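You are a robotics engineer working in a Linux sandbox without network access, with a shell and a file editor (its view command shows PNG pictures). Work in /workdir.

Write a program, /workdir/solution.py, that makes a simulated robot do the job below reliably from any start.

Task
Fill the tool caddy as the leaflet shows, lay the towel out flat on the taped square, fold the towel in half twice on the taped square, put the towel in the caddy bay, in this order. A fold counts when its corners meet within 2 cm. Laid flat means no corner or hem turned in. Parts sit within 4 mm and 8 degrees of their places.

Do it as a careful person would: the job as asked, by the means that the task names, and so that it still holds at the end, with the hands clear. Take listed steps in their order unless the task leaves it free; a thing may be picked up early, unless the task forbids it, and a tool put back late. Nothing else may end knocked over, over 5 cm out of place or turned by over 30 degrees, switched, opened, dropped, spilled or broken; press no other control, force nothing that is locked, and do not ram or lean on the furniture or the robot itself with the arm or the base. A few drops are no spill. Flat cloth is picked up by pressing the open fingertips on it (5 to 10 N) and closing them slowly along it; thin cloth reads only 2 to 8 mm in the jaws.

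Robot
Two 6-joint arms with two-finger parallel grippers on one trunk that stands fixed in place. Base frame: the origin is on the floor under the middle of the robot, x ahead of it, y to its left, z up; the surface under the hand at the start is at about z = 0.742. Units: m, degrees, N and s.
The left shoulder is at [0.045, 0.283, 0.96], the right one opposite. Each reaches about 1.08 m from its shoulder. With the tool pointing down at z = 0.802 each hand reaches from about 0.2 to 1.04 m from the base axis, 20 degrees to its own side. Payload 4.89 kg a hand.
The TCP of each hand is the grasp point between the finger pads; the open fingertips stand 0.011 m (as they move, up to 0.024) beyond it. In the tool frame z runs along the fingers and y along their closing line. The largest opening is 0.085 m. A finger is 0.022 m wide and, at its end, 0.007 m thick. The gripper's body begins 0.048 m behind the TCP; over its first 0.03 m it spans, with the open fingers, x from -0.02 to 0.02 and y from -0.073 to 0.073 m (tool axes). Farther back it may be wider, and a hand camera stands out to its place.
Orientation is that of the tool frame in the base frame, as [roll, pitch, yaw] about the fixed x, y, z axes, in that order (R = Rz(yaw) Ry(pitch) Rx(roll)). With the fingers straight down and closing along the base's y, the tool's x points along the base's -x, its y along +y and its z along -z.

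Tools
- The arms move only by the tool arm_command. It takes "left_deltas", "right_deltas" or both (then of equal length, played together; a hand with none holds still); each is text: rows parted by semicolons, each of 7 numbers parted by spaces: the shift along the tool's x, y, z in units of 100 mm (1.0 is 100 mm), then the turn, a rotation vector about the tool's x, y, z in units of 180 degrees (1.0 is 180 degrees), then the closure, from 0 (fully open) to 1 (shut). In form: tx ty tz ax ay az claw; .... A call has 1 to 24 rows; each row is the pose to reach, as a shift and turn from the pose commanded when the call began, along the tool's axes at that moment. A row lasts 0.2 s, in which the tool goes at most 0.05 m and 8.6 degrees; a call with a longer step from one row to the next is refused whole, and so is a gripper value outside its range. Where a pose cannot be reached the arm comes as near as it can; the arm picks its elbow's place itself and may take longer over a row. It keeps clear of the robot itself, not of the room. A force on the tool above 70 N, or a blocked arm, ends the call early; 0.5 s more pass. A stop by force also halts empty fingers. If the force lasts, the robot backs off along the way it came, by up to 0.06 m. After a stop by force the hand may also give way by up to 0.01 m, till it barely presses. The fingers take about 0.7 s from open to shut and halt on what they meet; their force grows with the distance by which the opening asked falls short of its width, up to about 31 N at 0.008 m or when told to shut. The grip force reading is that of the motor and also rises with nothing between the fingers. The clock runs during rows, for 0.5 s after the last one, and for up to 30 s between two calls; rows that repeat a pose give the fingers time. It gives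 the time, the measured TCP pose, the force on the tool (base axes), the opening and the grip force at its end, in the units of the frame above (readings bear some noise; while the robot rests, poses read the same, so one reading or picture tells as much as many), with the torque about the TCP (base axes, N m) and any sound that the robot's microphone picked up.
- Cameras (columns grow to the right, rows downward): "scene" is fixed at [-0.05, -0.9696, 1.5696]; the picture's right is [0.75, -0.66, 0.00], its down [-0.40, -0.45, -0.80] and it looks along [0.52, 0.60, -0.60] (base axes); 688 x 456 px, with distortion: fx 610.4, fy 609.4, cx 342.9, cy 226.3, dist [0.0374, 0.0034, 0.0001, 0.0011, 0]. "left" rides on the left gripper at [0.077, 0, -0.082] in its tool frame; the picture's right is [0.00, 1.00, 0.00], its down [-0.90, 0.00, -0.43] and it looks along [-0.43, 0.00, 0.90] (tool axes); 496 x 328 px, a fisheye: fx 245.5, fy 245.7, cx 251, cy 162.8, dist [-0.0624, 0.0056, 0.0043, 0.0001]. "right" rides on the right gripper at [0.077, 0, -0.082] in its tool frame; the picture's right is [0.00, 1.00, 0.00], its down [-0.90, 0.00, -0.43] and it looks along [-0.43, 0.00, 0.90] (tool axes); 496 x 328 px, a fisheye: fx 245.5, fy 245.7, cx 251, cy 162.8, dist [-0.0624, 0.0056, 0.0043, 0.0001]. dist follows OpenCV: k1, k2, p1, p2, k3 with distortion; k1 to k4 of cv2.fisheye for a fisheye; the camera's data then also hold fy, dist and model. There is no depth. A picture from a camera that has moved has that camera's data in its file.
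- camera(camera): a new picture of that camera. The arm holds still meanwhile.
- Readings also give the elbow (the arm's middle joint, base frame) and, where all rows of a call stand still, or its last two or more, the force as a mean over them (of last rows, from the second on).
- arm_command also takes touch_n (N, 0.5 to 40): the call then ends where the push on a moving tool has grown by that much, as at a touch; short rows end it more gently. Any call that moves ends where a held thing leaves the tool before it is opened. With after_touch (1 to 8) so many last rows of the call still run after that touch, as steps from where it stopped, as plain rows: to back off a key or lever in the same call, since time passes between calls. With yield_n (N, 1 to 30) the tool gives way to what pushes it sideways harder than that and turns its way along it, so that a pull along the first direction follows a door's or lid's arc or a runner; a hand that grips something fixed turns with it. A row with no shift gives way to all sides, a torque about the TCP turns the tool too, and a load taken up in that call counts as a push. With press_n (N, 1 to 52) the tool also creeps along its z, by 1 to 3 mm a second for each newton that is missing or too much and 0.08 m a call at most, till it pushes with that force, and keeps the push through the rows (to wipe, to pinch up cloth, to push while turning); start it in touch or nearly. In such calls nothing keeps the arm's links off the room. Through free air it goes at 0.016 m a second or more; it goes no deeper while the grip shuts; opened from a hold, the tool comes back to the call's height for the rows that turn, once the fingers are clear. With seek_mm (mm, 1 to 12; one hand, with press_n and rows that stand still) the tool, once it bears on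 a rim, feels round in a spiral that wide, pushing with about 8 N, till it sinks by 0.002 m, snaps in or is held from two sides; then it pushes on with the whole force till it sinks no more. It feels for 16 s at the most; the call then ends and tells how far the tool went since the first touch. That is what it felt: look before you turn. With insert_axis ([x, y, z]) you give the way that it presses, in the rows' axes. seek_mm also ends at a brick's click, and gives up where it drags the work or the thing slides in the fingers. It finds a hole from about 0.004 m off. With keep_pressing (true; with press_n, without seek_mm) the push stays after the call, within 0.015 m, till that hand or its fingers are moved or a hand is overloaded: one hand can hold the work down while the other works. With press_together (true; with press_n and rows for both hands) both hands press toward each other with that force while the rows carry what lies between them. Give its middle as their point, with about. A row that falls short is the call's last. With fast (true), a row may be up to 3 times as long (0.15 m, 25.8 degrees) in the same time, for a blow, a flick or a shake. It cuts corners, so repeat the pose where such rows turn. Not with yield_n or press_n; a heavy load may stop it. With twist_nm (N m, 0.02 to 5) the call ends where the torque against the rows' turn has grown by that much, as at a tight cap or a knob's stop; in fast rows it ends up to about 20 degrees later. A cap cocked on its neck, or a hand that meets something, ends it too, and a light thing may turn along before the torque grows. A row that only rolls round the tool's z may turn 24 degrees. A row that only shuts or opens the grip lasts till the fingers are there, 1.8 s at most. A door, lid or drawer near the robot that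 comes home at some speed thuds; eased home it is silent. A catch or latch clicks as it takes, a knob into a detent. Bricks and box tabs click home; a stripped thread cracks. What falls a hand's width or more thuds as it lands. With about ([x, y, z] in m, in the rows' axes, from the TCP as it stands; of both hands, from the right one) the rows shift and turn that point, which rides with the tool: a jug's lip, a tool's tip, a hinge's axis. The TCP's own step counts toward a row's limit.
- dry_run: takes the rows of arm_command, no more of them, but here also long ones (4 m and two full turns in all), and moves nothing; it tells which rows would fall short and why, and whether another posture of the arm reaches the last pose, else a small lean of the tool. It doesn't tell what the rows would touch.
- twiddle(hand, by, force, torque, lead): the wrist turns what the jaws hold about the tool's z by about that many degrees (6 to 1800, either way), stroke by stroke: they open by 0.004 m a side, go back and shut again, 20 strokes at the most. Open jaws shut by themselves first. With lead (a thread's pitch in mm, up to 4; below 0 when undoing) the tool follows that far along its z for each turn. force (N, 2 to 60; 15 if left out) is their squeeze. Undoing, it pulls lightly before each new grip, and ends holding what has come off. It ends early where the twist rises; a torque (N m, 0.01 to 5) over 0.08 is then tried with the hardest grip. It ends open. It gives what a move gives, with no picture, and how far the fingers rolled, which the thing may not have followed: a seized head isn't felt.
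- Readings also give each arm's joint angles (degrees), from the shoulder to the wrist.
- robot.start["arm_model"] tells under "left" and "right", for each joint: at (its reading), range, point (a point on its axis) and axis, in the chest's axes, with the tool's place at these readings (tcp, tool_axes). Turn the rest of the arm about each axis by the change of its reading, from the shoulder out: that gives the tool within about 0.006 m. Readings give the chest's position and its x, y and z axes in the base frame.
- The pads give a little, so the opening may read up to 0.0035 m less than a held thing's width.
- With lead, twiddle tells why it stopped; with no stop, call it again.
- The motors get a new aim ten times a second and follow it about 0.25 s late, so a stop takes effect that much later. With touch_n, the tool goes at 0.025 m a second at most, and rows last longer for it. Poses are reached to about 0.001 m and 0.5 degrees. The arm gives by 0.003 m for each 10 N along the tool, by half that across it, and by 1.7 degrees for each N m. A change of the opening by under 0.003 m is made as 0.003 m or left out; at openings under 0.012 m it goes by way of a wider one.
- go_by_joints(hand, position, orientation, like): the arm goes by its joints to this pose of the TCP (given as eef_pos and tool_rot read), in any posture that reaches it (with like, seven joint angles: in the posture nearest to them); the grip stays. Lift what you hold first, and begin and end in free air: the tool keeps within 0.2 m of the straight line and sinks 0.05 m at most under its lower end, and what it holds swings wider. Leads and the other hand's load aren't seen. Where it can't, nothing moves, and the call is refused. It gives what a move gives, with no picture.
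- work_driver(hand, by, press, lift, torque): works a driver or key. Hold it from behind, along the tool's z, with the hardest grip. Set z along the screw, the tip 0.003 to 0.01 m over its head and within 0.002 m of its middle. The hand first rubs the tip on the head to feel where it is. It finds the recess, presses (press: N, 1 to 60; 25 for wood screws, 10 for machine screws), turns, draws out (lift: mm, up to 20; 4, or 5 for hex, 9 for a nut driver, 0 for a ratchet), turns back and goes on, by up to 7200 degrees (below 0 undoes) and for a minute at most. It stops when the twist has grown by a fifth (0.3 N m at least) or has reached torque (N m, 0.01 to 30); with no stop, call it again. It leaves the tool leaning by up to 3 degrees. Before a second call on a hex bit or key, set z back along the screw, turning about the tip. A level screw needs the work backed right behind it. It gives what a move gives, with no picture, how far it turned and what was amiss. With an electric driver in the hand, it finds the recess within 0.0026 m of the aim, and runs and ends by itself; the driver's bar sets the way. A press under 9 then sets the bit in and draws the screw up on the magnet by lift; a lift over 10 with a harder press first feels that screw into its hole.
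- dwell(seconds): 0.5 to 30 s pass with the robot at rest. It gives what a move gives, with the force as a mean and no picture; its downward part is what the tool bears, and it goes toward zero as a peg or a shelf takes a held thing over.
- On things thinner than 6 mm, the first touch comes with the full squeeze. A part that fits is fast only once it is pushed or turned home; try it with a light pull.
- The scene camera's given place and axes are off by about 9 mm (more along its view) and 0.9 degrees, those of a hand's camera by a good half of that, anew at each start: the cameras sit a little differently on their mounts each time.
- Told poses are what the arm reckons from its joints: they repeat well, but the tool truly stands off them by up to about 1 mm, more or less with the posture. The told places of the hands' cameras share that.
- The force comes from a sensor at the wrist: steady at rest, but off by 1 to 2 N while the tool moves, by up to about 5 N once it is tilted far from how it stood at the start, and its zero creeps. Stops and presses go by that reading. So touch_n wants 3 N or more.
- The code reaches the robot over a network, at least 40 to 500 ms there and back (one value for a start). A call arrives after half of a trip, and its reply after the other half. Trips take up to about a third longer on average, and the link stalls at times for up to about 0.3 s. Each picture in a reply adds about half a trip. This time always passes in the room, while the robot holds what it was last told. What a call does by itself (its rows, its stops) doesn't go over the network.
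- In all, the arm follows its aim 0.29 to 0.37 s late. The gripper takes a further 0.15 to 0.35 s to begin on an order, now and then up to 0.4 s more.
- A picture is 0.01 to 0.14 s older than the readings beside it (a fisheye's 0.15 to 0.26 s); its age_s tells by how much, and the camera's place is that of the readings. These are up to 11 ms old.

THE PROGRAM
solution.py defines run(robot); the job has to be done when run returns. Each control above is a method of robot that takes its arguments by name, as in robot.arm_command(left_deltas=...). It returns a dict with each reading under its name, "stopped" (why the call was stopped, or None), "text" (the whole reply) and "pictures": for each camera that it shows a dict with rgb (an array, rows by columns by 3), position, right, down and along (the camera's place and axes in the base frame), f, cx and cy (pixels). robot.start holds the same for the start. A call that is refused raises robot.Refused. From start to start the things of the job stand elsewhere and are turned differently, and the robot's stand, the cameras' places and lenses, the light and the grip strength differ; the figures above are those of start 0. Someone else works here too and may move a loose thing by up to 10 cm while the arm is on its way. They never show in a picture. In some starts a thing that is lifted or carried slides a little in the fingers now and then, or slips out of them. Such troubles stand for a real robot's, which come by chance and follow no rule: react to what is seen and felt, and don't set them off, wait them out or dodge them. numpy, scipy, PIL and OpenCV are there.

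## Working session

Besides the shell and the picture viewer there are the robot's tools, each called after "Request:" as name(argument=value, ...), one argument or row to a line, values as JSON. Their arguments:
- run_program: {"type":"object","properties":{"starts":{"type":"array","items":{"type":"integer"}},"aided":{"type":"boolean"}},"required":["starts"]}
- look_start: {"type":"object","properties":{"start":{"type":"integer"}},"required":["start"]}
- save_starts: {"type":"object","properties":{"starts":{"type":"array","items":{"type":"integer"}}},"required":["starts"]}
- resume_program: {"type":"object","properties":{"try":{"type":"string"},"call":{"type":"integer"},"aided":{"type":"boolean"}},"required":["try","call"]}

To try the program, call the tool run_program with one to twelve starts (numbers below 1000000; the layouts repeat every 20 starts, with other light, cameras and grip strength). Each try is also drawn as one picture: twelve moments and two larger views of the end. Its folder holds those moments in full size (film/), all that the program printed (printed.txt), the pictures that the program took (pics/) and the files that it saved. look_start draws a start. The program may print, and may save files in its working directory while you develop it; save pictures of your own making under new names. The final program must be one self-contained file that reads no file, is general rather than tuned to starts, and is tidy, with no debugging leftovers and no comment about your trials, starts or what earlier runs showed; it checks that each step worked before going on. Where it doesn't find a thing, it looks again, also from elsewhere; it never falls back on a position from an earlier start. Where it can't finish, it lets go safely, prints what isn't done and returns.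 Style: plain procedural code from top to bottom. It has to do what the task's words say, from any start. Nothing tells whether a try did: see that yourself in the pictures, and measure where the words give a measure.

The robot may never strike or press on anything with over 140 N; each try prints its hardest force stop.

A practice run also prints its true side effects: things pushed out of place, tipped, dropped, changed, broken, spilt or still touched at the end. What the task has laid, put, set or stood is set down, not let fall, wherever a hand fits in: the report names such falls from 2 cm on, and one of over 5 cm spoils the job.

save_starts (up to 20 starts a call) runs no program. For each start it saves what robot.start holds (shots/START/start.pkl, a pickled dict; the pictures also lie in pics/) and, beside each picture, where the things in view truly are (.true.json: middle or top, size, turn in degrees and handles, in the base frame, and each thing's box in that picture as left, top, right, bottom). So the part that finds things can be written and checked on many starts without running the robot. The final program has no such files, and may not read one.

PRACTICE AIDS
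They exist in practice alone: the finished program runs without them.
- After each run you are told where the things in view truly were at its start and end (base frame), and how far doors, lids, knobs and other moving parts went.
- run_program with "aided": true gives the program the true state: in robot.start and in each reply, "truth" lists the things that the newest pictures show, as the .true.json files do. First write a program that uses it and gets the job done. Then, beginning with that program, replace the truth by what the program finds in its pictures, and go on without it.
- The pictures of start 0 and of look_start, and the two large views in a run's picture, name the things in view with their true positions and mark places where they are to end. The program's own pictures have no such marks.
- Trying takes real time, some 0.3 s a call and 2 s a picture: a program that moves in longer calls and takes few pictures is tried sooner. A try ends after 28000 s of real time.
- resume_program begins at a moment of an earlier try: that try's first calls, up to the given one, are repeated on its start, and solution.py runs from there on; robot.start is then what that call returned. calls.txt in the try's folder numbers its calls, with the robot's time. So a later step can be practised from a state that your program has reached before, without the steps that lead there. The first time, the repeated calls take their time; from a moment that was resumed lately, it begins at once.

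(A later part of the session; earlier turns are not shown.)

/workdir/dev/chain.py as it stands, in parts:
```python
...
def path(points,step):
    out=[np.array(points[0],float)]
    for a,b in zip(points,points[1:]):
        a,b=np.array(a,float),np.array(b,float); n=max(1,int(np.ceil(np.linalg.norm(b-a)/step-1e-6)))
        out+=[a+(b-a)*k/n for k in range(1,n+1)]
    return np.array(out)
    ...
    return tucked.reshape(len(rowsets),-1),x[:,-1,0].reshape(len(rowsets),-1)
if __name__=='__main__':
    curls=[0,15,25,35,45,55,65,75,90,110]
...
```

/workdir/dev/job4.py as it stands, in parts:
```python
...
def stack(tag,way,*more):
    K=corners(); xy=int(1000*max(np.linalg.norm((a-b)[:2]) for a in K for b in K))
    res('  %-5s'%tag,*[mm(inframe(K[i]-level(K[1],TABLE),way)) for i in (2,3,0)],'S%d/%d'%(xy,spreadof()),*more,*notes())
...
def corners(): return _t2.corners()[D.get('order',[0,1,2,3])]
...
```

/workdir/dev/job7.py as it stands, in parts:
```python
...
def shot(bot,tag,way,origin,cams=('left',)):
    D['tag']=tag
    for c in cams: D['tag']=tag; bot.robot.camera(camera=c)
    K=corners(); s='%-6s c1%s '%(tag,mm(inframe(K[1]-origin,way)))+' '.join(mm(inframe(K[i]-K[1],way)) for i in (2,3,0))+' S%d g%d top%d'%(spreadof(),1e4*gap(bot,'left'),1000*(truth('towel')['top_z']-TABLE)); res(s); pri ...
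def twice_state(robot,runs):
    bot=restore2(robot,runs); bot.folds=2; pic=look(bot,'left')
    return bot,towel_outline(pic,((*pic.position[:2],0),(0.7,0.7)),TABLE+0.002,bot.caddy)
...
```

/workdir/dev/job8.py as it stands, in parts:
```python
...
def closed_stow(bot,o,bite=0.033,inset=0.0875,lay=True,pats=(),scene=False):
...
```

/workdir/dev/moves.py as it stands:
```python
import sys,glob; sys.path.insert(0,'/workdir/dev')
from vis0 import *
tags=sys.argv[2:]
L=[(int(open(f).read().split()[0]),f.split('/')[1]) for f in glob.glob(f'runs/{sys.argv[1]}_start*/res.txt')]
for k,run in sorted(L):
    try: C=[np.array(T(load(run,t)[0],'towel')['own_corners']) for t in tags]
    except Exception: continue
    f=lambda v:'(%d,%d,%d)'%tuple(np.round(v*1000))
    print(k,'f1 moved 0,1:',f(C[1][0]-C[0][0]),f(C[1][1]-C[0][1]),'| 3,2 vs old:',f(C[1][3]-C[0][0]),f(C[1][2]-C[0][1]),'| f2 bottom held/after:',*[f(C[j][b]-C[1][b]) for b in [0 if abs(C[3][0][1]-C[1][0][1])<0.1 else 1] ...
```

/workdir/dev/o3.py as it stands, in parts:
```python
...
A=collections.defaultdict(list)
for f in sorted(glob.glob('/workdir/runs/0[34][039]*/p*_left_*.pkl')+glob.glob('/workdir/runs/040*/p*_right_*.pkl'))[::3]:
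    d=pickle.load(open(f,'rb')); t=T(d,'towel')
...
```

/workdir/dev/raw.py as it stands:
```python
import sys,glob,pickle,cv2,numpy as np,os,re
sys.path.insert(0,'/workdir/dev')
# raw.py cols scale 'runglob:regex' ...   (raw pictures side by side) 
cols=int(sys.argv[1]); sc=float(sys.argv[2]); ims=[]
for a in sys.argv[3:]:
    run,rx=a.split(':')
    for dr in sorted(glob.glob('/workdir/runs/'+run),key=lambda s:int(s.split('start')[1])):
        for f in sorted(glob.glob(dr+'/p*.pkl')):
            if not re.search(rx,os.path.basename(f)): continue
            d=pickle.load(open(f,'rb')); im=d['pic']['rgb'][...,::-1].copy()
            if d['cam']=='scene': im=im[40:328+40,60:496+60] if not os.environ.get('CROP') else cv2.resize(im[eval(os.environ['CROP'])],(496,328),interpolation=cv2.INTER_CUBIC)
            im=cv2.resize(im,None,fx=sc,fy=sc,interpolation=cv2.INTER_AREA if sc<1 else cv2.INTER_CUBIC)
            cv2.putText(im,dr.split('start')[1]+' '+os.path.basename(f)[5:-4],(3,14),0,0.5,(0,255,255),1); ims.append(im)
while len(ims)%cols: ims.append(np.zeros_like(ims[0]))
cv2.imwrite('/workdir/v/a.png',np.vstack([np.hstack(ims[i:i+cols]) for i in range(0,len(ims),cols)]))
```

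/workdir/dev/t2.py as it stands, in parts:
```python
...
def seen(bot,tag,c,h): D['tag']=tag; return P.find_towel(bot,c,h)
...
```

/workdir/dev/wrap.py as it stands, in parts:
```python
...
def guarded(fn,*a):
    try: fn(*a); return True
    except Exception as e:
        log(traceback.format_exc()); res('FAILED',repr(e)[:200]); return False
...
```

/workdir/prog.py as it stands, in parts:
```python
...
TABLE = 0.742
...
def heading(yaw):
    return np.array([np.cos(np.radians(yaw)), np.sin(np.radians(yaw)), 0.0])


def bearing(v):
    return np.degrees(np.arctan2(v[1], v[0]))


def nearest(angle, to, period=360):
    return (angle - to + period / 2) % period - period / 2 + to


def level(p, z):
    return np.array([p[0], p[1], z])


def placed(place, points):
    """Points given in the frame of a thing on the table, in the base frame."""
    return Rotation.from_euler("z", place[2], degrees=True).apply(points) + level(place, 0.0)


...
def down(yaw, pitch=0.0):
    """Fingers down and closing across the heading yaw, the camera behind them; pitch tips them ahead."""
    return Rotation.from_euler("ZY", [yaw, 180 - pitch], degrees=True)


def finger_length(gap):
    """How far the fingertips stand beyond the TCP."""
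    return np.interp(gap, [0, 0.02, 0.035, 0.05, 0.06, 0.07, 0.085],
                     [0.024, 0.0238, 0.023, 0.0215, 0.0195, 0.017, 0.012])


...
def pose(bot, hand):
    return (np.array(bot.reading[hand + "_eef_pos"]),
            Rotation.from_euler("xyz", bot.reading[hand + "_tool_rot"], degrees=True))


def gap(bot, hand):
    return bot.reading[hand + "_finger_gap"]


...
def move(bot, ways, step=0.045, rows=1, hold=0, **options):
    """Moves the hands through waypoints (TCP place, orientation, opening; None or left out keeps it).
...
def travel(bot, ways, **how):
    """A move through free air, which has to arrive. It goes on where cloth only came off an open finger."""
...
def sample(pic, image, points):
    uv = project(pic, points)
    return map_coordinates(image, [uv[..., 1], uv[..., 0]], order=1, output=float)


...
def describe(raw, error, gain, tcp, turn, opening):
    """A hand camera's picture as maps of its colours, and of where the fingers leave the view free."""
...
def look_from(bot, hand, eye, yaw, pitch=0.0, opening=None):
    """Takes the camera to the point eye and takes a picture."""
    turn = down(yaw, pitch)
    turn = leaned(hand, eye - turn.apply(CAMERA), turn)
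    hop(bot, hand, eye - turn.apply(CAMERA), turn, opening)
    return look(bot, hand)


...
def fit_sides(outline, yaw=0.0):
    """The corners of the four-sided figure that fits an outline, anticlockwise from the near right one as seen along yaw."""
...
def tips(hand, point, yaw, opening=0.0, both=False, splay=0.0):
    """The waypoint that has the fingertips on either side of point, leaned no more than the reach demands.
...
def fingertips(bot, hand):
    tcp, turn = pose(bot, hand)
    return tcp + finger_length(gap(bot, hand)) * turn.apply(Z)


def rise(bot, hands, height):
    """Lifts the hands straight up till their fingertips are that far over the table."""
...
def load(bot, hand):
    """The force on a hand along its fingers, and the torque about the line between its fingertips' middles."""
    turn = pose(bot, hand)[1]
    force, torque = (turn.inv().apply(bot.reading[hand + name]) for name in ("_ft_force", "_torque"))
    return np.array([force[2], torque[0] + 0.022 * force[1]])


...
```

View /workdir/v/a.png

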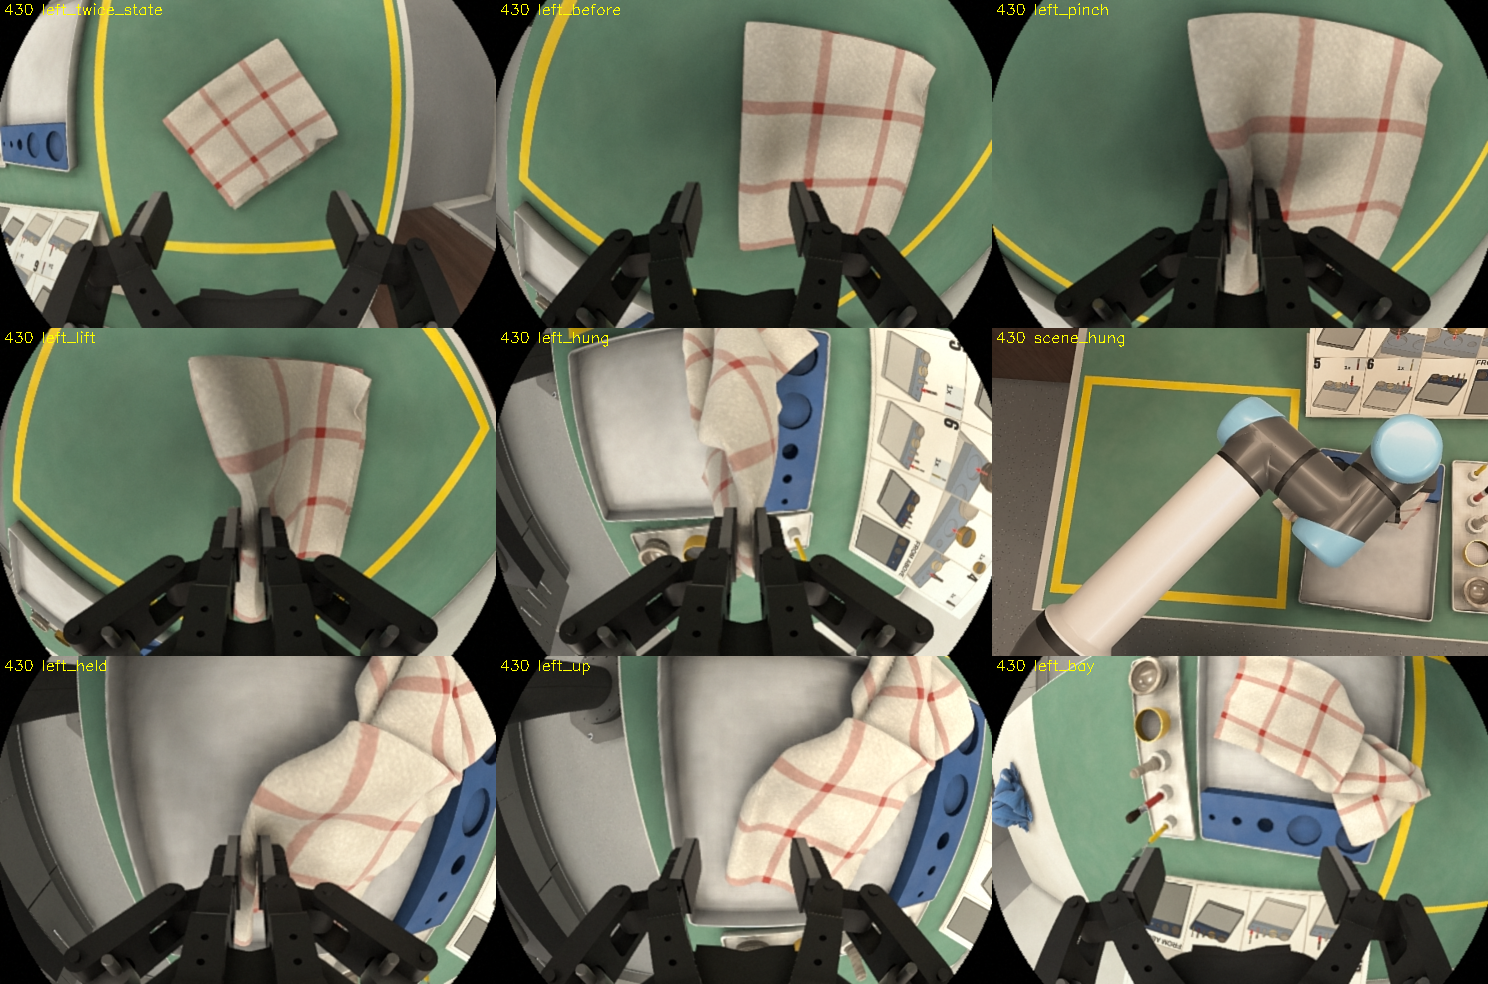

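```bash
cd /workdir; cat > solution.py <<'EOF'
import sys; sys.path.insert(0,'/workdir/dev')
from job8 import *
def go(robot):
    bot,o=twice_state(robot,'071*'); closed_stow(bot,o,0.052)
def run(robot): guarded(go,robot)
EOF
sed -n 676,720p prog.py
```

```text
# ---------------------------------------------------------------- the taped square

def square_pattern(points):
    return [("yellow", within(points, (0, 0), (SQUARE,) * 2) & ~within(points, (0, 0), (SQUARE - 2 * TAPE,) * 2), 1.0)]


def find_square(pic):
    place, score = match(pic, square_pattern, (0.6, 0.2), 0.25, range(-45, 45, 3), TABLE, 0.006)
    return place if score > 0.4 else None


def sight_tape(pic, square):
    """The edges of the tape that a picture shows, as a sighting for fit_mount."""
    outer, inner = rectangle((SQUARE,) * 2, TABLE, 0.01, 0.025), rectangle((SQUARE - 2 * TAPE,) * 2, TABLE, 0.01)
    points, normals = np.r_[outer[0], inner[0]], np.r_[-outer[1], inner[1]]
    seen = placed(square, points)
    across = placed((0, 0, square[2]), normals)
    steps = np.linspace(-0.02, 0.02, 81)
    lines = seen[:, None] + steps[:, None] * across[:, None]
    rise = gaussian_filter1d(sample(pic, pic.rgb[..., 0] - pic.rgb[..., 2], lines), 2.5, axis=1, order=1, mode="nearest")
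    seen += steps[rise.argmax(axis=1), None] * across
    clear = (sample(pic, pic.yellow * pic.free, seen + 0.006 * across) > 0.5) & (sample(pic, pic.green * pic.free, seen - 0.007 * across) > 0.5)
    return pic, seen[clear], points[clear], normals[clear]


def calibrate_left(bot):
    """Finds the taped square and, from its edges seen from several sides, how the left camera sits."""
    for x, y in ((0.56, 0.22), (0.62, 0.12), (0.48, 0.32)):
        square = find_square(look_from(bot, "left", np.array([x, y, 1.22]), 0, -12, OPEN))
        if square is None:
            continue
        sightings = [sight_tape(look_from(bot, "left", placed(square, eye), yaw, pitch), square) for eye, yaw, pitch in (
            ((-0.02, 0.02, 1.2), 0, -12), ((-0.05, 0.08, 1.12), -70, -5), ((-0.05, -0.03, 1.12), 55, -8),
            ((-0.13, 0.02, 1.06), 0, 8))]
        if min(len(sighting[1]) for sighting in sightings) > 60:
            mount, square, misfit = fit_mount(sightings, square)
            if misfit < 0.6:
                bot.mount["left"], bot.square = mount, square
                return
    raise Unfinished("the taped square was not found")


# ---------------------------------------------------------------- seeing the towel
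```

Request:
resume_program(
  try="071_start430",
  call=116,
  aided=true,
)

```text
start 430: the program ran to its end; ended at 232 s after 24 calls; force stops 0; side effects: none; picture: runs/083_start430/film.png
truly, at the start (base frame, m): tool caddy middle [0.629, -0.278, 0.756], turned -94.0 degrees; agate mortar middle [0.527, -0.475, 0.761], turned -90.0 degrees; brass sieve middle [0.6, -0.475, 0.76], turned -90.0 degrees; agate pestle middle [0.658, -0.475, 0.783], turned -90.0 degrees; powder brush middle [0.709, -0.475, 0.797], turned -90.0 degrees; micro spatula middle [0.76, -0.475, 0.802], turned -90.0 degrees; towel middle [0.677, 0.07, 0.758], its own corners [[0.62, 0.022, 0.743], [0.6, 0.106, 0.754], [0.714, 0.229, 0.743], [0.776, -0.017, 0.743]], 36% lying open; taped square top [0.7, 0.11, 0.742], turned -90.0 degrees; caddy bay top [0.593, -0.275, 0.746], turned -94.0 degrees; white drying tray middle [0.64, -0.475, 0.754], turned -90.0 degrees; grinding kit leaflet middle [0.972, -0.339, 0.875], turned -87.0 degrees
truly, at the end (base frame, m): tool caddy middle [0.629, -0.278, 0.756], turned -94.0 degrees; agate mortar middle [0.527, -0.475, 0.761], turned -90.0 degrees; brass sieve middle [0.6, -0.475, 0.76], turned -90.0 degrees; agate pestle middle [0.658, -0.475, 0.783], turned -90.0 degrees; powder brush middle [0.709, -0.475, 0.797], turned -90.0 degrees; micro spatula middle [0.76, -0.475, 0.802], turned -90.0 degrees; towel middle [0.6, -0.28, 0.758], its own corners [[0.662, -0.364, 0.761], [0.653, -0.357, 0.747], [0.655, -0.382, 0.747], [0.671, -0.368, 0.758]], 25% lying open; taped square top [0.7, 0.11, 0.742], turned -90.0 degrees; caddy bay top [0.593, -0.275, 0.746], turned -94.0 degrees; white drying tray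 middle [0.64, -0.475, 0.754], turned -90.0 degrees; grinding kit leaflet middle [0.972, -0.339, 0.875], turned -87.0 degrees
before c1[0,0,1] [6,2,1] [12,2,8] [3,3,13] S14 g680 top22
pinch  c1[4,5,1] [6,2,1] [11,3,8] [3,2,13] S13 g36 top33
lift   c1[9,3,1] [7,1,1] [12,3,8] [6,2,10] S15 g32 top97
hung   c1[-181,-429,36] [15,-44,39] [44,-40,27] [48,-40,47] S77 g32 top198
held   c1[-158,-454,5] [4,-24,0] [20,-10,9] [13,-5,12] S24 g32 top58
up     c1[-158,-453,5] [4,-25,0] [19,-10,11] [9,-6,14] S25 g500 top50
```

```bash
cd /workdir/dev; ls ../runs/079_start540 | head -70 | tr '\n' ' '; cat o40.py | head -30; sed -n 254,290p ../prog.py
```

```text
calls.txt film film.png log.txt p001_right_search.pkl p002_right_calibrate_right.pkl p003_right_calibrate_right.pkl p004_right_calibrate_right.pkl p005_right_calibrate_right.pkl p006_right_calibrate_right.pkl p007_right_calibrate_right.pkl p008_right_search.pkl p009_right_locate_part-mortar.pkl p010_right_locate_hole-mortar.pkl p011_right_check_seat-mortar.pkl p012_right_locate_part-sieve.pkl p013_right_locate_hole-sieve.pkl p014_right_check_seat-sieve.pkl p015_right_locate_part-pestle.pkl p016_right_locate_hole-pestle.pkl p017_right_check_seat-pestle.pkl p018_right_locate_part-brush.pkl p019_right_locate_hole-brush.pkl p020_right_check_seat-brush.pkl p021_right_locate_part-spatula.pkl p022_right_locate_hole-spatula.pkl p023_right_check_seat-spatula.pkl p024_left_calibrate_left.pkl p025_left_calibrate_left.pkl p026_left_calibrate_left.pkl p027_left_calibrate_left.pkl p028_left_calibrate_left.pkl p029_left_look.pkl p030_left_look.pkl p031_left_still_there.pkl p032_right_still_there.pkl p033_left_look.pkl p034_left_slant.pkl p035_left_still_there.pkl p036_right_still_there.pkl p037_left_sight_corner.pkl p038_right_sight_corner.pkl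 p039_left_sight_corner.pkl p040_right_sight_corner.pkl p041_left_once.pkl p042_left_still_there.pkl p043_right_still_there.pkl p044_right_arc.pkl p045_left_once.pkl p046_left_still_there.pkl p047_right_still_there.pkl p048_right_arc.pkl p049_left_twice.pkl p050_left_follow_caddy.pkl p051_left_still_there.pkl p052_left_lifted.pkl p053_left_bay.pkl pics printed.txt prog_used.py res.txt solution.py import sys,glob,json,cv2,numpy as np
# o40.py cols scale run:index[,index]  (raw left pictures of unaided runs; negative index from the end)
cols=int(sys.argv[1]); sc=float(sys.argv[2]); ims=[]
for a in sys.argv[3:]:
    run,idx=a.split(':'); cam='left'
    fs=sorted(glob.glob('/workdir/runs/%s/pics/*.png'%run))
    for i in idx.split(','):
        f=[f for f in fs if f.split('/')[-1].startswith(i+'_')][0] if int(i)>0 else fs[int(i)]
        im=cv2.imread(f)[20:300,100:400]; im=cv2.resize(im,None,fx=sc,fy=sc,interpolation=cv2.INTER_CUBIC if sc>1 else cv2.INTER_AREA)
        cv2.putText(im,run[-3:]+' '+f.split('/')[-1][:-4],(3,14),0,0.45,(0,255,255),1); ims.append(im)
while len(ims)%cols: ims.append(np.zeros_like(ims[0]))
cv2.imwrite('/workdir/v/a.png',np.vstack([np.hstack(ims[i:i+cols]) for i in range(0,len(ims),cols)]))
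def describe(raw, error, gain, tcp, turn, opening):
    """A hand camera's picture as maps of its colours, and of where the fingers leave the view free."""
    told = np.array(raw["position"]), np.array([raw["right"], raw["down"], raw["along"]])
    pic = remounted(SimpleNamespace(told=told, dist=list(raw["dist"]), centre=np.array([raw["cx"], raw["cy"]]),
                                    focal=np.array([raw["f"], raw["fy"]])), error)
    pic.rgb = (raw["rgb"] * gain).astype(np.float32)
    red, green, blue = np.log(cv2.GaussianBlur(pic.rgb, (0, 0), 0.7) + 0.03).transpose(2, 0, 1)
    pic.light = pic.rgb.mean(axis=2)
    lit = ramp(pic.light, 0.15, 0.25)
    pic.blue = ramp(blue - green, 0.15, 0.35) * ramp(pic.light, 0.05, 0.12)
    pic.green = ramp(green - red, 0.10, 0.20) * ramp(blue - green, 0.15, 0.0) * lit
    pic.yellow = ramp(green - blue, 0.35, 0.7) * lit
    pic.brass = cv2.dilate(ramp(green - blue, 0.25, 0.4) * (1 - pic.green) * lit, np.ones((7, 7)))
    pic.red = ramp(red - green, 0.3, 0.6) * (1 - pic.yellow) * lit
    pale = ramp(pic.light, 0.22, 0.32) * (1 - pic.green) * (1 - pic.blue)
    pic.cloth = pale * ramp(green - blue, 0.30, 0.16)
    pic.white = pale * ramp(pic.light, 0.35, 0.55) * (1 - pic.yellow) * (1 - pic.red)

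    free = cv2.morphologyEx((raw["rgb"].max(axis=2) > 12).astype(np.uint8), cv2.MORPH_CLOSE, np.ones((41, 41)))
    free = cv2.erode(free, np.ones((7, 7)), borderValue=0)
    for side in (-1, 1):
        for x, ys, zs in ((0.012, (-0.002, 0.014), (-0.03, finger_length(opening))),
                          (0.020, (-0.009, 0.034), (-0.07, finger_length(opening) - 0.040))):
            box = [[a, side * (opening / 2 + b), c] for a in (-x, 0, x) for b in ys for c in zs]
            cv2.fillConvexPoly(free, cv2.convexHull(project(pic, tcp + turn.apply(box)).astype(np.int32)), 0)
    pic.free = free.astype(np.float32)
    return pic


def look(bot, hand):
    raw = bot.robot.camera(camera=hand)["pictures"][hand]
    if hand not in bot.gain:
        bot.gain[hand] = white_balance(raw["rgb"].astype(float))
    return describe(raw, bot.mount[hand], bot.gain[hand], *pose(bot, hand), gap(bot, hand))


def look_from(bot, hand, eye, yaw, pitch=0.0, opening=None):
```

```bash
cd /workdir/dev; cat > o41.py <<'EOF'
import sys,glob,pickle; sys.path.insert(0,'/workdir'); sys.path.insert(0,'/workdir/dev')
from prog import *
def pic_of(f,mount=None):
    d=pickle.load(open(f,'rb')); h=d['cam']; r=d['r']
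    return d,describe(d['pic'],d['mount'] if mount is None else mount,d['gain'],np.array(r[h+'_eef_pos']),Rotation.from_euler('xyz',r[h+'_tool_rot'],degrees=True),r[h+'_finger_gap'])
if __name__=='__main__':
  ims=[]; seen=set()
  for dr in sorted(glob.glob('/workdir/runs/079_start*'))+sorted(glob.glob('/workdir/runs/071_start*')):
    s=int(dr.split('start')[1])
    if s%20 in seen: continue
    seen.add(s%20)
    fs=sorted(glob.glob(dr+'/p*_left_calibrate_left.pkl')); last=pickle.load(open(sorted(glob.glob(dr+'/p*_left_*.pkl'))[-1],'rb'))
    d,pic=pic_of(fs[1],last['mount']); sq=[t for t in d['truth'] if t['name']=='taped square'][0]['top']
    ys=np.arange(0.20,0.30,0.0005); xs=np.arange(-0.30,0.25,0.001)
    G=np.stack(np.broadcast_arrays(sq[0]+xs[:,None],sq[1]+ys[None],TABLE),-1)
    im=np.dstack([sample(pic,pic.rgb[...,c],G) for c in (2,1,0)])
    prof=im[200:450].mean(0); g=np.abs(np.diff(gaussian_filter1d(prof,1.5,axis=0),axis=0)).sum(1)
    pk=[i for i in range(2,len(g)-2) if g[i]>0.012 and g[i]==g[i-2:i+3].max()]
    print(s,sq[:2],[round(1000*(ys[i]+0.00025),1) for i in pk])
    im=(im.clip(0,1)*255).astype(np.uint8)[:,::2].copy(); cv2.putText(im,str(s),(3,14),0,0.5,(0,255,255),1); ims.append(im)
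  cv2.imwrite('/workdir/v/a.png',np.hstack(ims))
EOF
python o41.py
```

```text
540 [0.65, 0.16] [np.float64(209.8), np.float64(228.8), np.float64(238.3), np.float64(256.8)]
541 [0.65, 0.31] [np.float64(211.8), np.float64(230.3), np.float64(240.3), np.float64(258.3)]
542 [0.5, 0.26] [np.float64(210.3), np.float64(228.8), np.float64(238.3), np.float64(257.3)]
543 [0.55, 0.26] [np.float64(211.8), np.float64(230.3), np.float64(240.8), np.float64(258.8)]
544 [0.55, 0.16] [np.float64(212.3), np.float64(230.8), np.float64(240.8), np.float64(259.3)]
545 [0.65, 0.21] [np.float64(210.8), np.float64(229.8), np.float64(239.3), np.float64(258.3)]
546 [0.65, 0.26] [np.float64(210.8), np.float64(229.3), np.float64(239.3), np.float64(257.8)]
547 [0.65, 0.11] [np.float64(210.8), np.float64(229.3), np.float64(239.8), np.float64(257.8)]
548 [0.6, 0.21] [np.float64(209.3), np.float64(227.8), np.float64(237.8), np.float64(255.8)]
549 [0.55, 0.21] [np.float64(211.8), np.float64(230.3), np.float64(240.3), np.float64(258.8)]
550 [0.7, 0.11] [np.float64(210.8), np.float64(229.3), np.float64(239.3), np.float64(257.3)]
551 [0.6, 0.26] [np.float64(211.3), np.float64(229.8), np.float64(239.3), np.float64(258.3)]
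419 [0.65, 0.26] [np.float64(211.8), np.float64(230.3), np.float64(240.3), np.float64(258.8)]
432 [0.5, 0.26] [np.float64(210.8), np.float64(230.8), np.float64(239.8), np.float64(258.3)]
```

View /workdir/v/a.png

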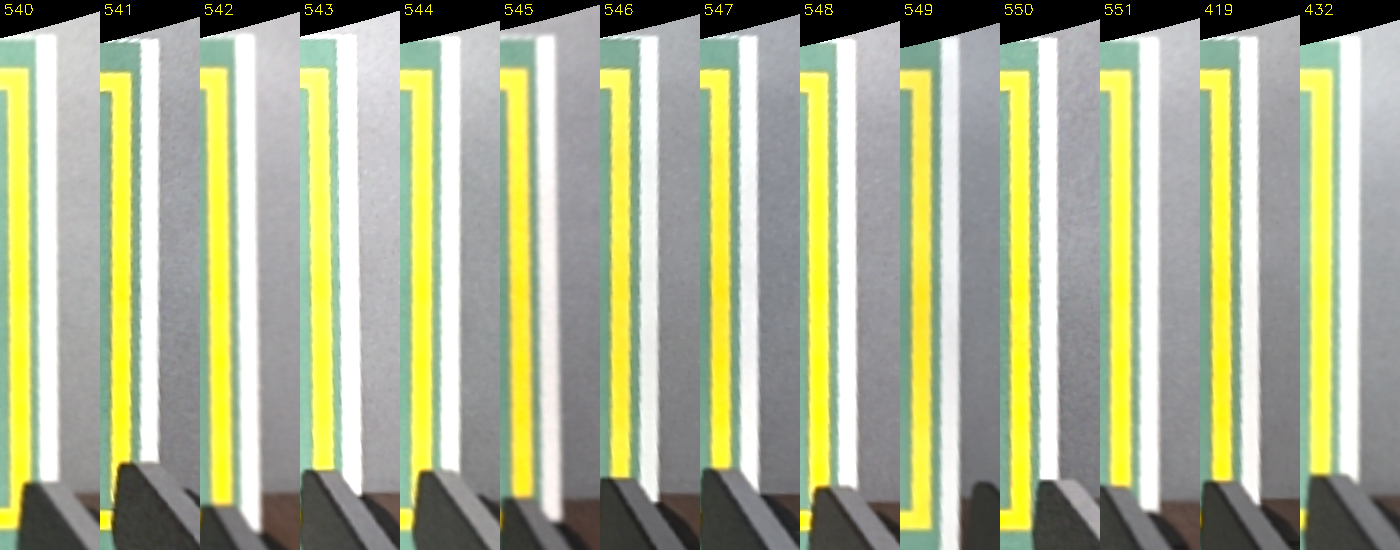

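```bash
cd /workdir; cat >> dev/job8.py <<'EOF'
EDGE=0.2575
def sidelong(point,out,lean,opening):
    turn=Rotation.from_rotvec(lean*heading(out+90),degrees=True)*down(out-90)
    return point-finger_length(0.0)*turn.apply(Z),turn,opening
def slide_test(bot,o,over=0.036,press=5,behind=0.062,step=0.008,x=0.55):
    q=fit_sides(o,SPINE); first=bearing(q[2]-q[1])-90; h='left'; org=level(corners()[1],TABLE)
    p=(q[1]+q[2])/2-behind*heading(first); p[2]=TABLE
    goal=placed(bot.square,[np.clip(x-bot.square[0],-0.12,0.12),EDGE+over-behind,TABLE]); out=90+bot.square[2]
    travel(bot,{h:[tips(h,p+0.08*Z,first,OPEN,True)]},hold=1); shot(bot,'before',first,org)
    move(bot,{h:[tips(h,p+z*Z,first,OPEN,True) for z in (0.03,0.014,0.008)]},hold=2)
    move(bot,{h:[()]},rows=5,press_n=press); z=pose(bot,h)[0][2]; print('z',fingertips(bot,h)[2]-TABLE,bot.reading['left_ft_force'])
    g=tips(h,goal,out,OPEN,True); n=int(np.linalg.norm(goal-p)/step)+1; a=pose(bot,h); way=leg(h,(*a,OPEN),(level(g[0],z),g[1],OPEN),n)
    for k in range(0,n,22):
        zz=pose(bot,h)[0][2]; move(bot,{h:[(level(w[0],zz),w[1]) for w in way[k:k+22]]},hold=2,press_n=press); print(bot.reading['left_ft_force'],bot.reading['stopped'],fingertips(bot,h)[2]-TABLE)
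    shot(bot,'slid',out,level(goal,TABLE)+behind*heading(out))
    rise(bot,[h],0.06)
    return goal+(behind-over)*heading(out),out
def clamp_test(bot,brink,out,inset=0.0875,lean=80,clear=0.008):
    h='left'; p=brink+clear*heading(out)+(0.0875-inset)*heading(out-90)+0.002*Z; A=heading(out)
    travel(bot,{h:[sidelong(p+0.06*A+0.13*Z,out,30,OPEN),sidelong(p+0.07*A+0.04*Z,out,lean,OPEN),sidelong(p+0.06*A,out,lean,OPEN)]},hold=2); shot(bot,'side',out,brink,('left','scene'))
    print(bot.reading['left_joint angles'])
    move(bot,{h:[sidelong(p,out,lean,OPEN)]},step=0.02,hold=2); shot(bot,'around',out,brink)
    move(bot,{h:[(None,None,w) for w in (0.07,0.055,0.04,0.03,0.02,0.0)]},hold=4); shot(bot,'clamp',out,brink); print(bot.reading['left_ft_force'])
    return p
def lay_test2(bot,p,out,lean=80,depth=0.028,final=45,height=0.018,opening=0.03):
    h='left'; A=heading(out); hang=TOWEL[1]/2-depth; org=level(p,TABLE)
    way=[sidelong(p+0.04*Z,out,60,0.0),sidelong(p+hang*(0.75*Z-0.4*A),out,25,0.0),sidelong(p+(hang+0.07)*Z-0.8*hang*A,out,0,0.0)]
    move(bot,{h:way},step=0.02,hold=2); shot(bot,'hung',out,org)
    out=nearest(bot.caddy[2],90,90); A=heading(out); bay=placed(bot.caddy,[BAY_MIDDLE,0,BAY_FLOOR])-0.015*A; foot=bay-TOWEL[1]/4*A
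    move(bot,{h:[sidelong(foot+(hang+0.07)*Z,out,0,0.0)]},step=0.025,hold=3); shot(bot,'over',out,bay)
    way=[sidelong(foot+(hang+0.01)*Z,out,0,0.0),sidelong(foot+hang*(0.55*A+0.75*Z),out,25,0.0),sidelong(foot+hang*A+height*Z,out,final,0.0)]
    move(bot,{h:way},step=0.015,hold=2); shot(bot,'held',out,bay); print(bot.reading['left_ft_force'])
    end=foot+hang*A+height*Z
    move(bot,{h:[(None,None,opening)]},hold=3); shot(bot,'open',out,bay)
    move(bot,{h:[sidelong(end+0.04*A+0.02*Z,out,final,opening)]},step=0.01,hold=2); shot(bot,'out',out,bay); print(bot.reading['left_ft_force'])
    D['tag']='bay'; look_from(bot,'left',bay+0.3*Z,0,-12,OPEN); stack('BAY',out); print(open('res.txt').read().splitlines()[-1])
EOF
cat > solution.py <<'EOF'
import sys; sys.path.insert(0,'/workdir/dev')
from job8 import *
def go(robot):
    bot,o=twice_state(robot,'071*'); brink,out=slide_test(bot,o); p=clamp_test(bot,brink,out); lay_test2(bot,p,out)
def run(robot): guarded(go,robot)
EOF
python -c "
import sys; sys.path.insert(0,'dev')
from job8 import *
p,t,o=sidelong(np.array([.6,.4,.742]),90,80,0); print(p,t.as_matrix().T.round(2))"
```

```text
[0.6        0.42363539 0.74616756] [[-1.   -0.    0.  ]
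 [-0.    0.17 -0.98]
 [ 0.   -0.98 -0.17]]
```

Request:
resume_program(
  try="071_start430",
  call=116,
  aided=true,
)

```text
start 430: the program ran to its end; ended at 247 s after 29 calls; force stops 0; side effects: none; picture: runs/084_start430/film.png
truly, at the start (base frame, m): tool caddy middle [0.629, -0.278, 0.756], turned -94.0 degrees; agate mortar middle [0.527, -0.475, 0.761], turned -90.0 degrees; brass sieve middle [0.6, -0.475, 0.76], turned -90.0 degrees; agate pestle middle [0.658, -0.475, 0.783], turned -90.0 degrees; powder brush middle [0.709, -0.475, 0.797], turned -90.0 degrees; micro spatula middle [0.76, -0.475, 0.802], turned -90.0 degrees; towel middle [0.677, 0.07, 0.758], its own corners [[0.62, 0.022, 0.743], [0.6, 0.106, 0.754], [0.714, 0.229, 0.743], [0.776, -0.017, 0.743]], 36% lying open; taped square top [0.7, 0.11, 0.742], turned -90.0 degrees; caddy bay top [0.593, -0.275, 0.746], turned -94.0 degrees; white drying tray middle [0.64, -0.475, 0.754], turned -90.0 degrees; grinding kit leaflet middle [0.972, -0.339, 0.875], turned -87.0 degrees
truly, at the end (base frame, m): tool caddy middle [0.629, -0.278, 0.756], turned -94.0 degrees; agate mortar middle [0.527, -0.475, 0.761], turned -90.0 degrees; brass sieve middle [0.6, -0.475, 0.76], turned -90.0 degrees; agate pestle middle [0.658, -0.475, 0.783], turned -90.0 degrees; powder brush middle [0.709, -0.475, 0.797], turned -90.0 degrees; micro spatula middle [0.76, -0.475, 0.802], turned -90.0 degrees; towel middle [0.588, -0.285, 0.761], its own corners [[0.676, -0.237, 0.749], [0.614, -0.247, 0.749], [0.652, -0.217, 0.747], [0.652, -0.227, 0.747]], 23% lying open; taped square top [0.7, 0.11, 0.742], turned -90.0 degrees; caddy bay top [0.593, -0.275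, 0.746], turned -94.0 degrees; white drying tray middle [0.64, -0.475, 0.754], turned -90.0 degrees; grinding kit leaflet middle [0.972, -0.339, 0.875], turned -87.0 degrees
before c1[0,0,1] [6,2,1] [12,2,8] [3,3,13] S14 g852 top22
z 0.0016000731081066144 [-2.0, 1.1, 5.6]
[1.1, -1.3, 3.9] None 0.0017000182770405825
[0.2, -0.8, 5.1] None 0.0018000731081065924
slid   c1[-15,-88,-10] [6,2,-1] [15,2,10] [7,2,18] S19 g852 top15
side   c1[19,-87,-14] [6,1,-1] [16,2,7] [11,1,17] S20 g852 top15
[-41.2, 52.6, 0.0, 95.0, 72.8, 42.4, -78.6]
around c1[19,-87,-14] [6,1,-1] [16,2,7] [11,1,17] S20 g852 top15
clamp  c1[22,-84,-12] [6,1,-1] [14,1,7] [8,-1,18] S19 g136 top16
[-0.4, -1.7, -0.3]
hung   c1[-41,-4,149] [1,1,25] [4,-20,25] [-39,-78,52] S101 g104 top216
over   c1[-34,12,145] [2,-2,40] [16,-19,47] [16,-53,48] S73 g60 top216
held   c1[43,-17,3] [35,-34,-2] [25,-39,-2] [19,-59,3] S61 g47 top46
[-0.6, -1.8, 1.9]
open   c1[44,-20,3] [33,-35,-2] [24,-36,-2] [16,-58,0] S60 g296 top45
out    c1[45,-20,3] [33,-36,-2] [23,-37,-2] [14,-61,0] S62 g299 top42
[-0.5, -0.8, -0.1]
  BAY   [33,-36,5] [23,-37,5] [14,-61,7] S62/62
```

```bash
cd /workdir/dev; python raw.py 4 0.8 '084*:.*'
```

```text
(no output)
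```

View /workdir/v/a.png

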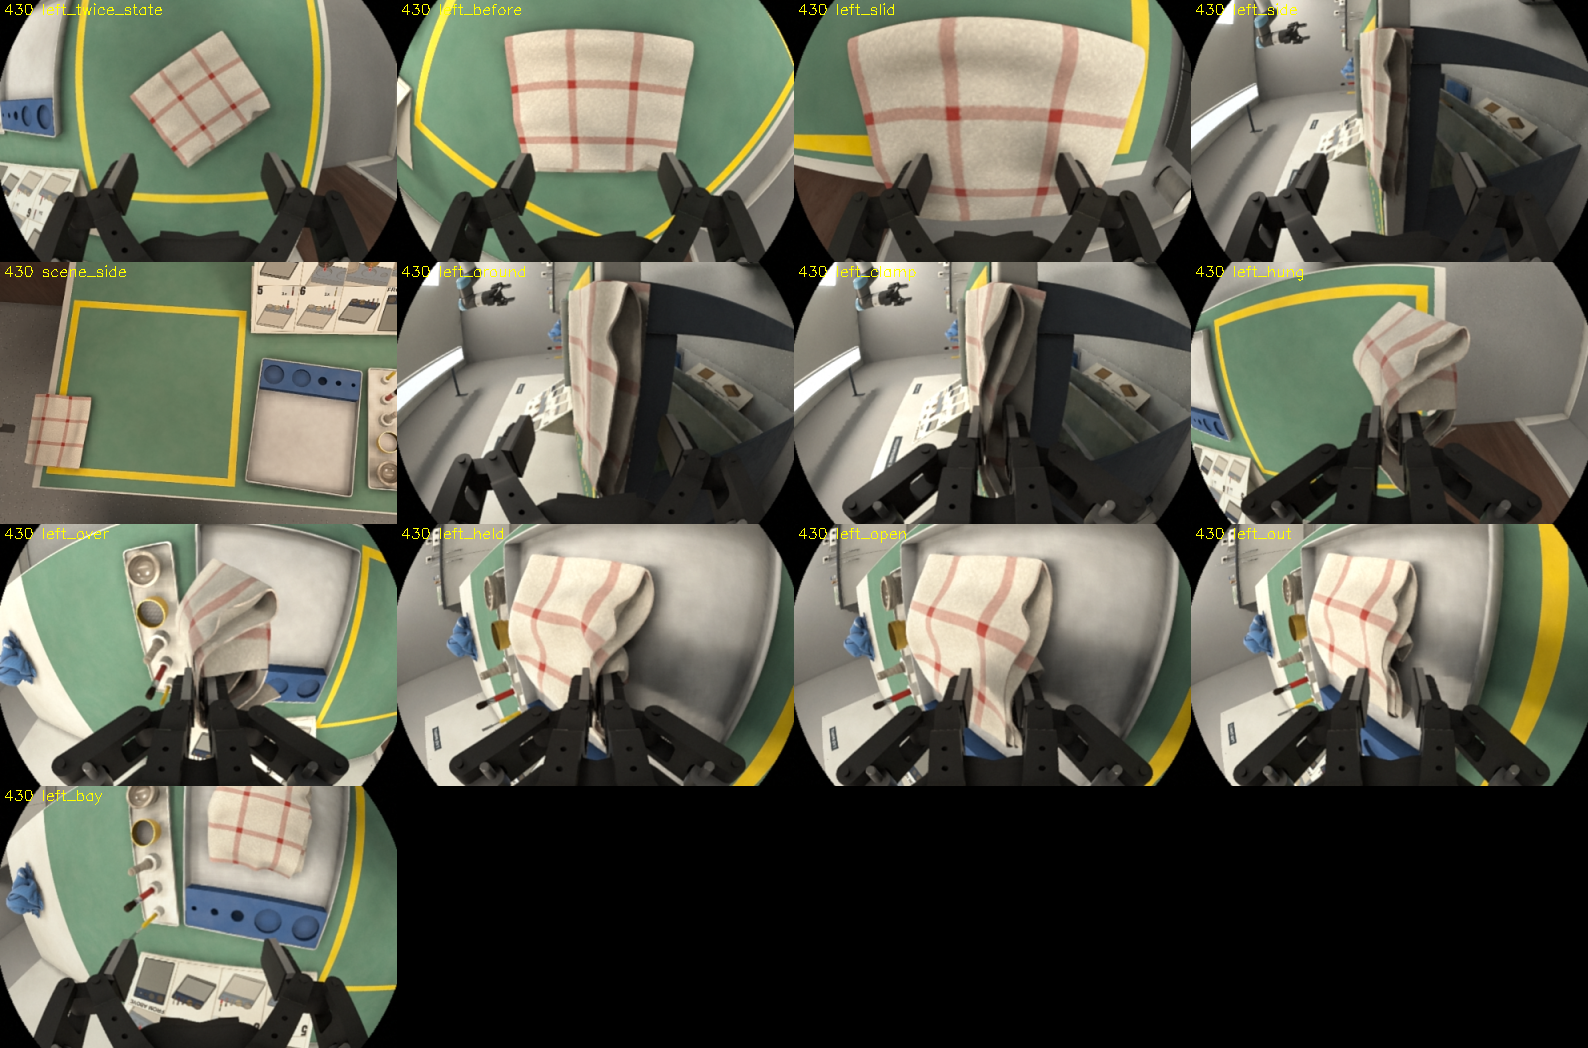

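```bash
cd /workdir; grep -ln "sled" dev/*.py runs/*/solution.py runs/*/prog_used.py 2>/dev/null | sed 's/_start[0-9]*//' | sort -u | head -20; grep -n "def .*sled" -A28 dev/*.py | head -90
```

```text
(no output)
```

```bash
cd /workdir; grep -n "^def " dev/job2.py dev/job3.py dev/job4.py dev/prog_050.py dev/chain.py dev/exp0*.py dev/fu.py dev/moves.py | cut -c1-120 | grep -i -E "stow|bay|carry|drag|third|lift|stack" ; for r in 0{20..49}; do f=$(ls -d runs/${r}_start* 2>/dev/null| head -1); n=$(cat runs/${r}_start*/res.txt 2>/dev/null | grep -c BAY); [ "$n" != 0 ] && echo $r $n $(grep -h BAY runs/${r}_start*/res.txt | grep -o "S [0-9]*\|S[0-9]*/[0-9]*" | tr '\n' ' '); done
```

```text
dev/job2.py:22:def stack(tag,way,*more):
dev/job2.py:34:def third(bot,o):
dev/job3.py:27:def stack(tag,way,*more):
dev/job3.py:34:def third(bot,o):
dev/job4.py:5:def stack(tag,way,*more):
dev/job4.py:47:def third(bot,o):
dev/prog_050.py:534:def carry_part(bot, part, way, **how):
dev/prog_050.py:995:def carry(bot, ways, **how):
dev/prog_050.py:1162:def stow(bot, outline):
dev/chain.py:9:def sim(rowsets,curls,mu=0.8,c=0.018,drag=0.3,L=0.317,T=None):
041 4 S 17 S 13 S 158 S 165
042 4 S 37 S 40 S 43 S 33
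043 4 S 26 S 20 S 21 S 25
044 4 S23/23 S59/59 S26/30 S9/12
045 7 S11/11 S91/91 S15/15 S25/26 S9/12 S18/22 S50/50
046 8 S12/13 S16/16 S44/45 S34/34 S29/29 S41/41 S21/22 S39/39
047 10 S18/22 S46/46 S27/33 S22/25 S25/27 S15/18 S33/34 S58/59 S51/53 S29/31
048 20 S10/15 S15/17 S17/18 S15/17 S150/150 S7/12 S14/17 S14/17 S75/75 S170/170 S127/128 S13/15 S34/34 S162/162 S14/14 S13/16 S11/11 S12/14 S14/16 S20/22
049 7 S51/52 S28/30 S32/33 S14/15 S13/14 S13/14 S36/36
```

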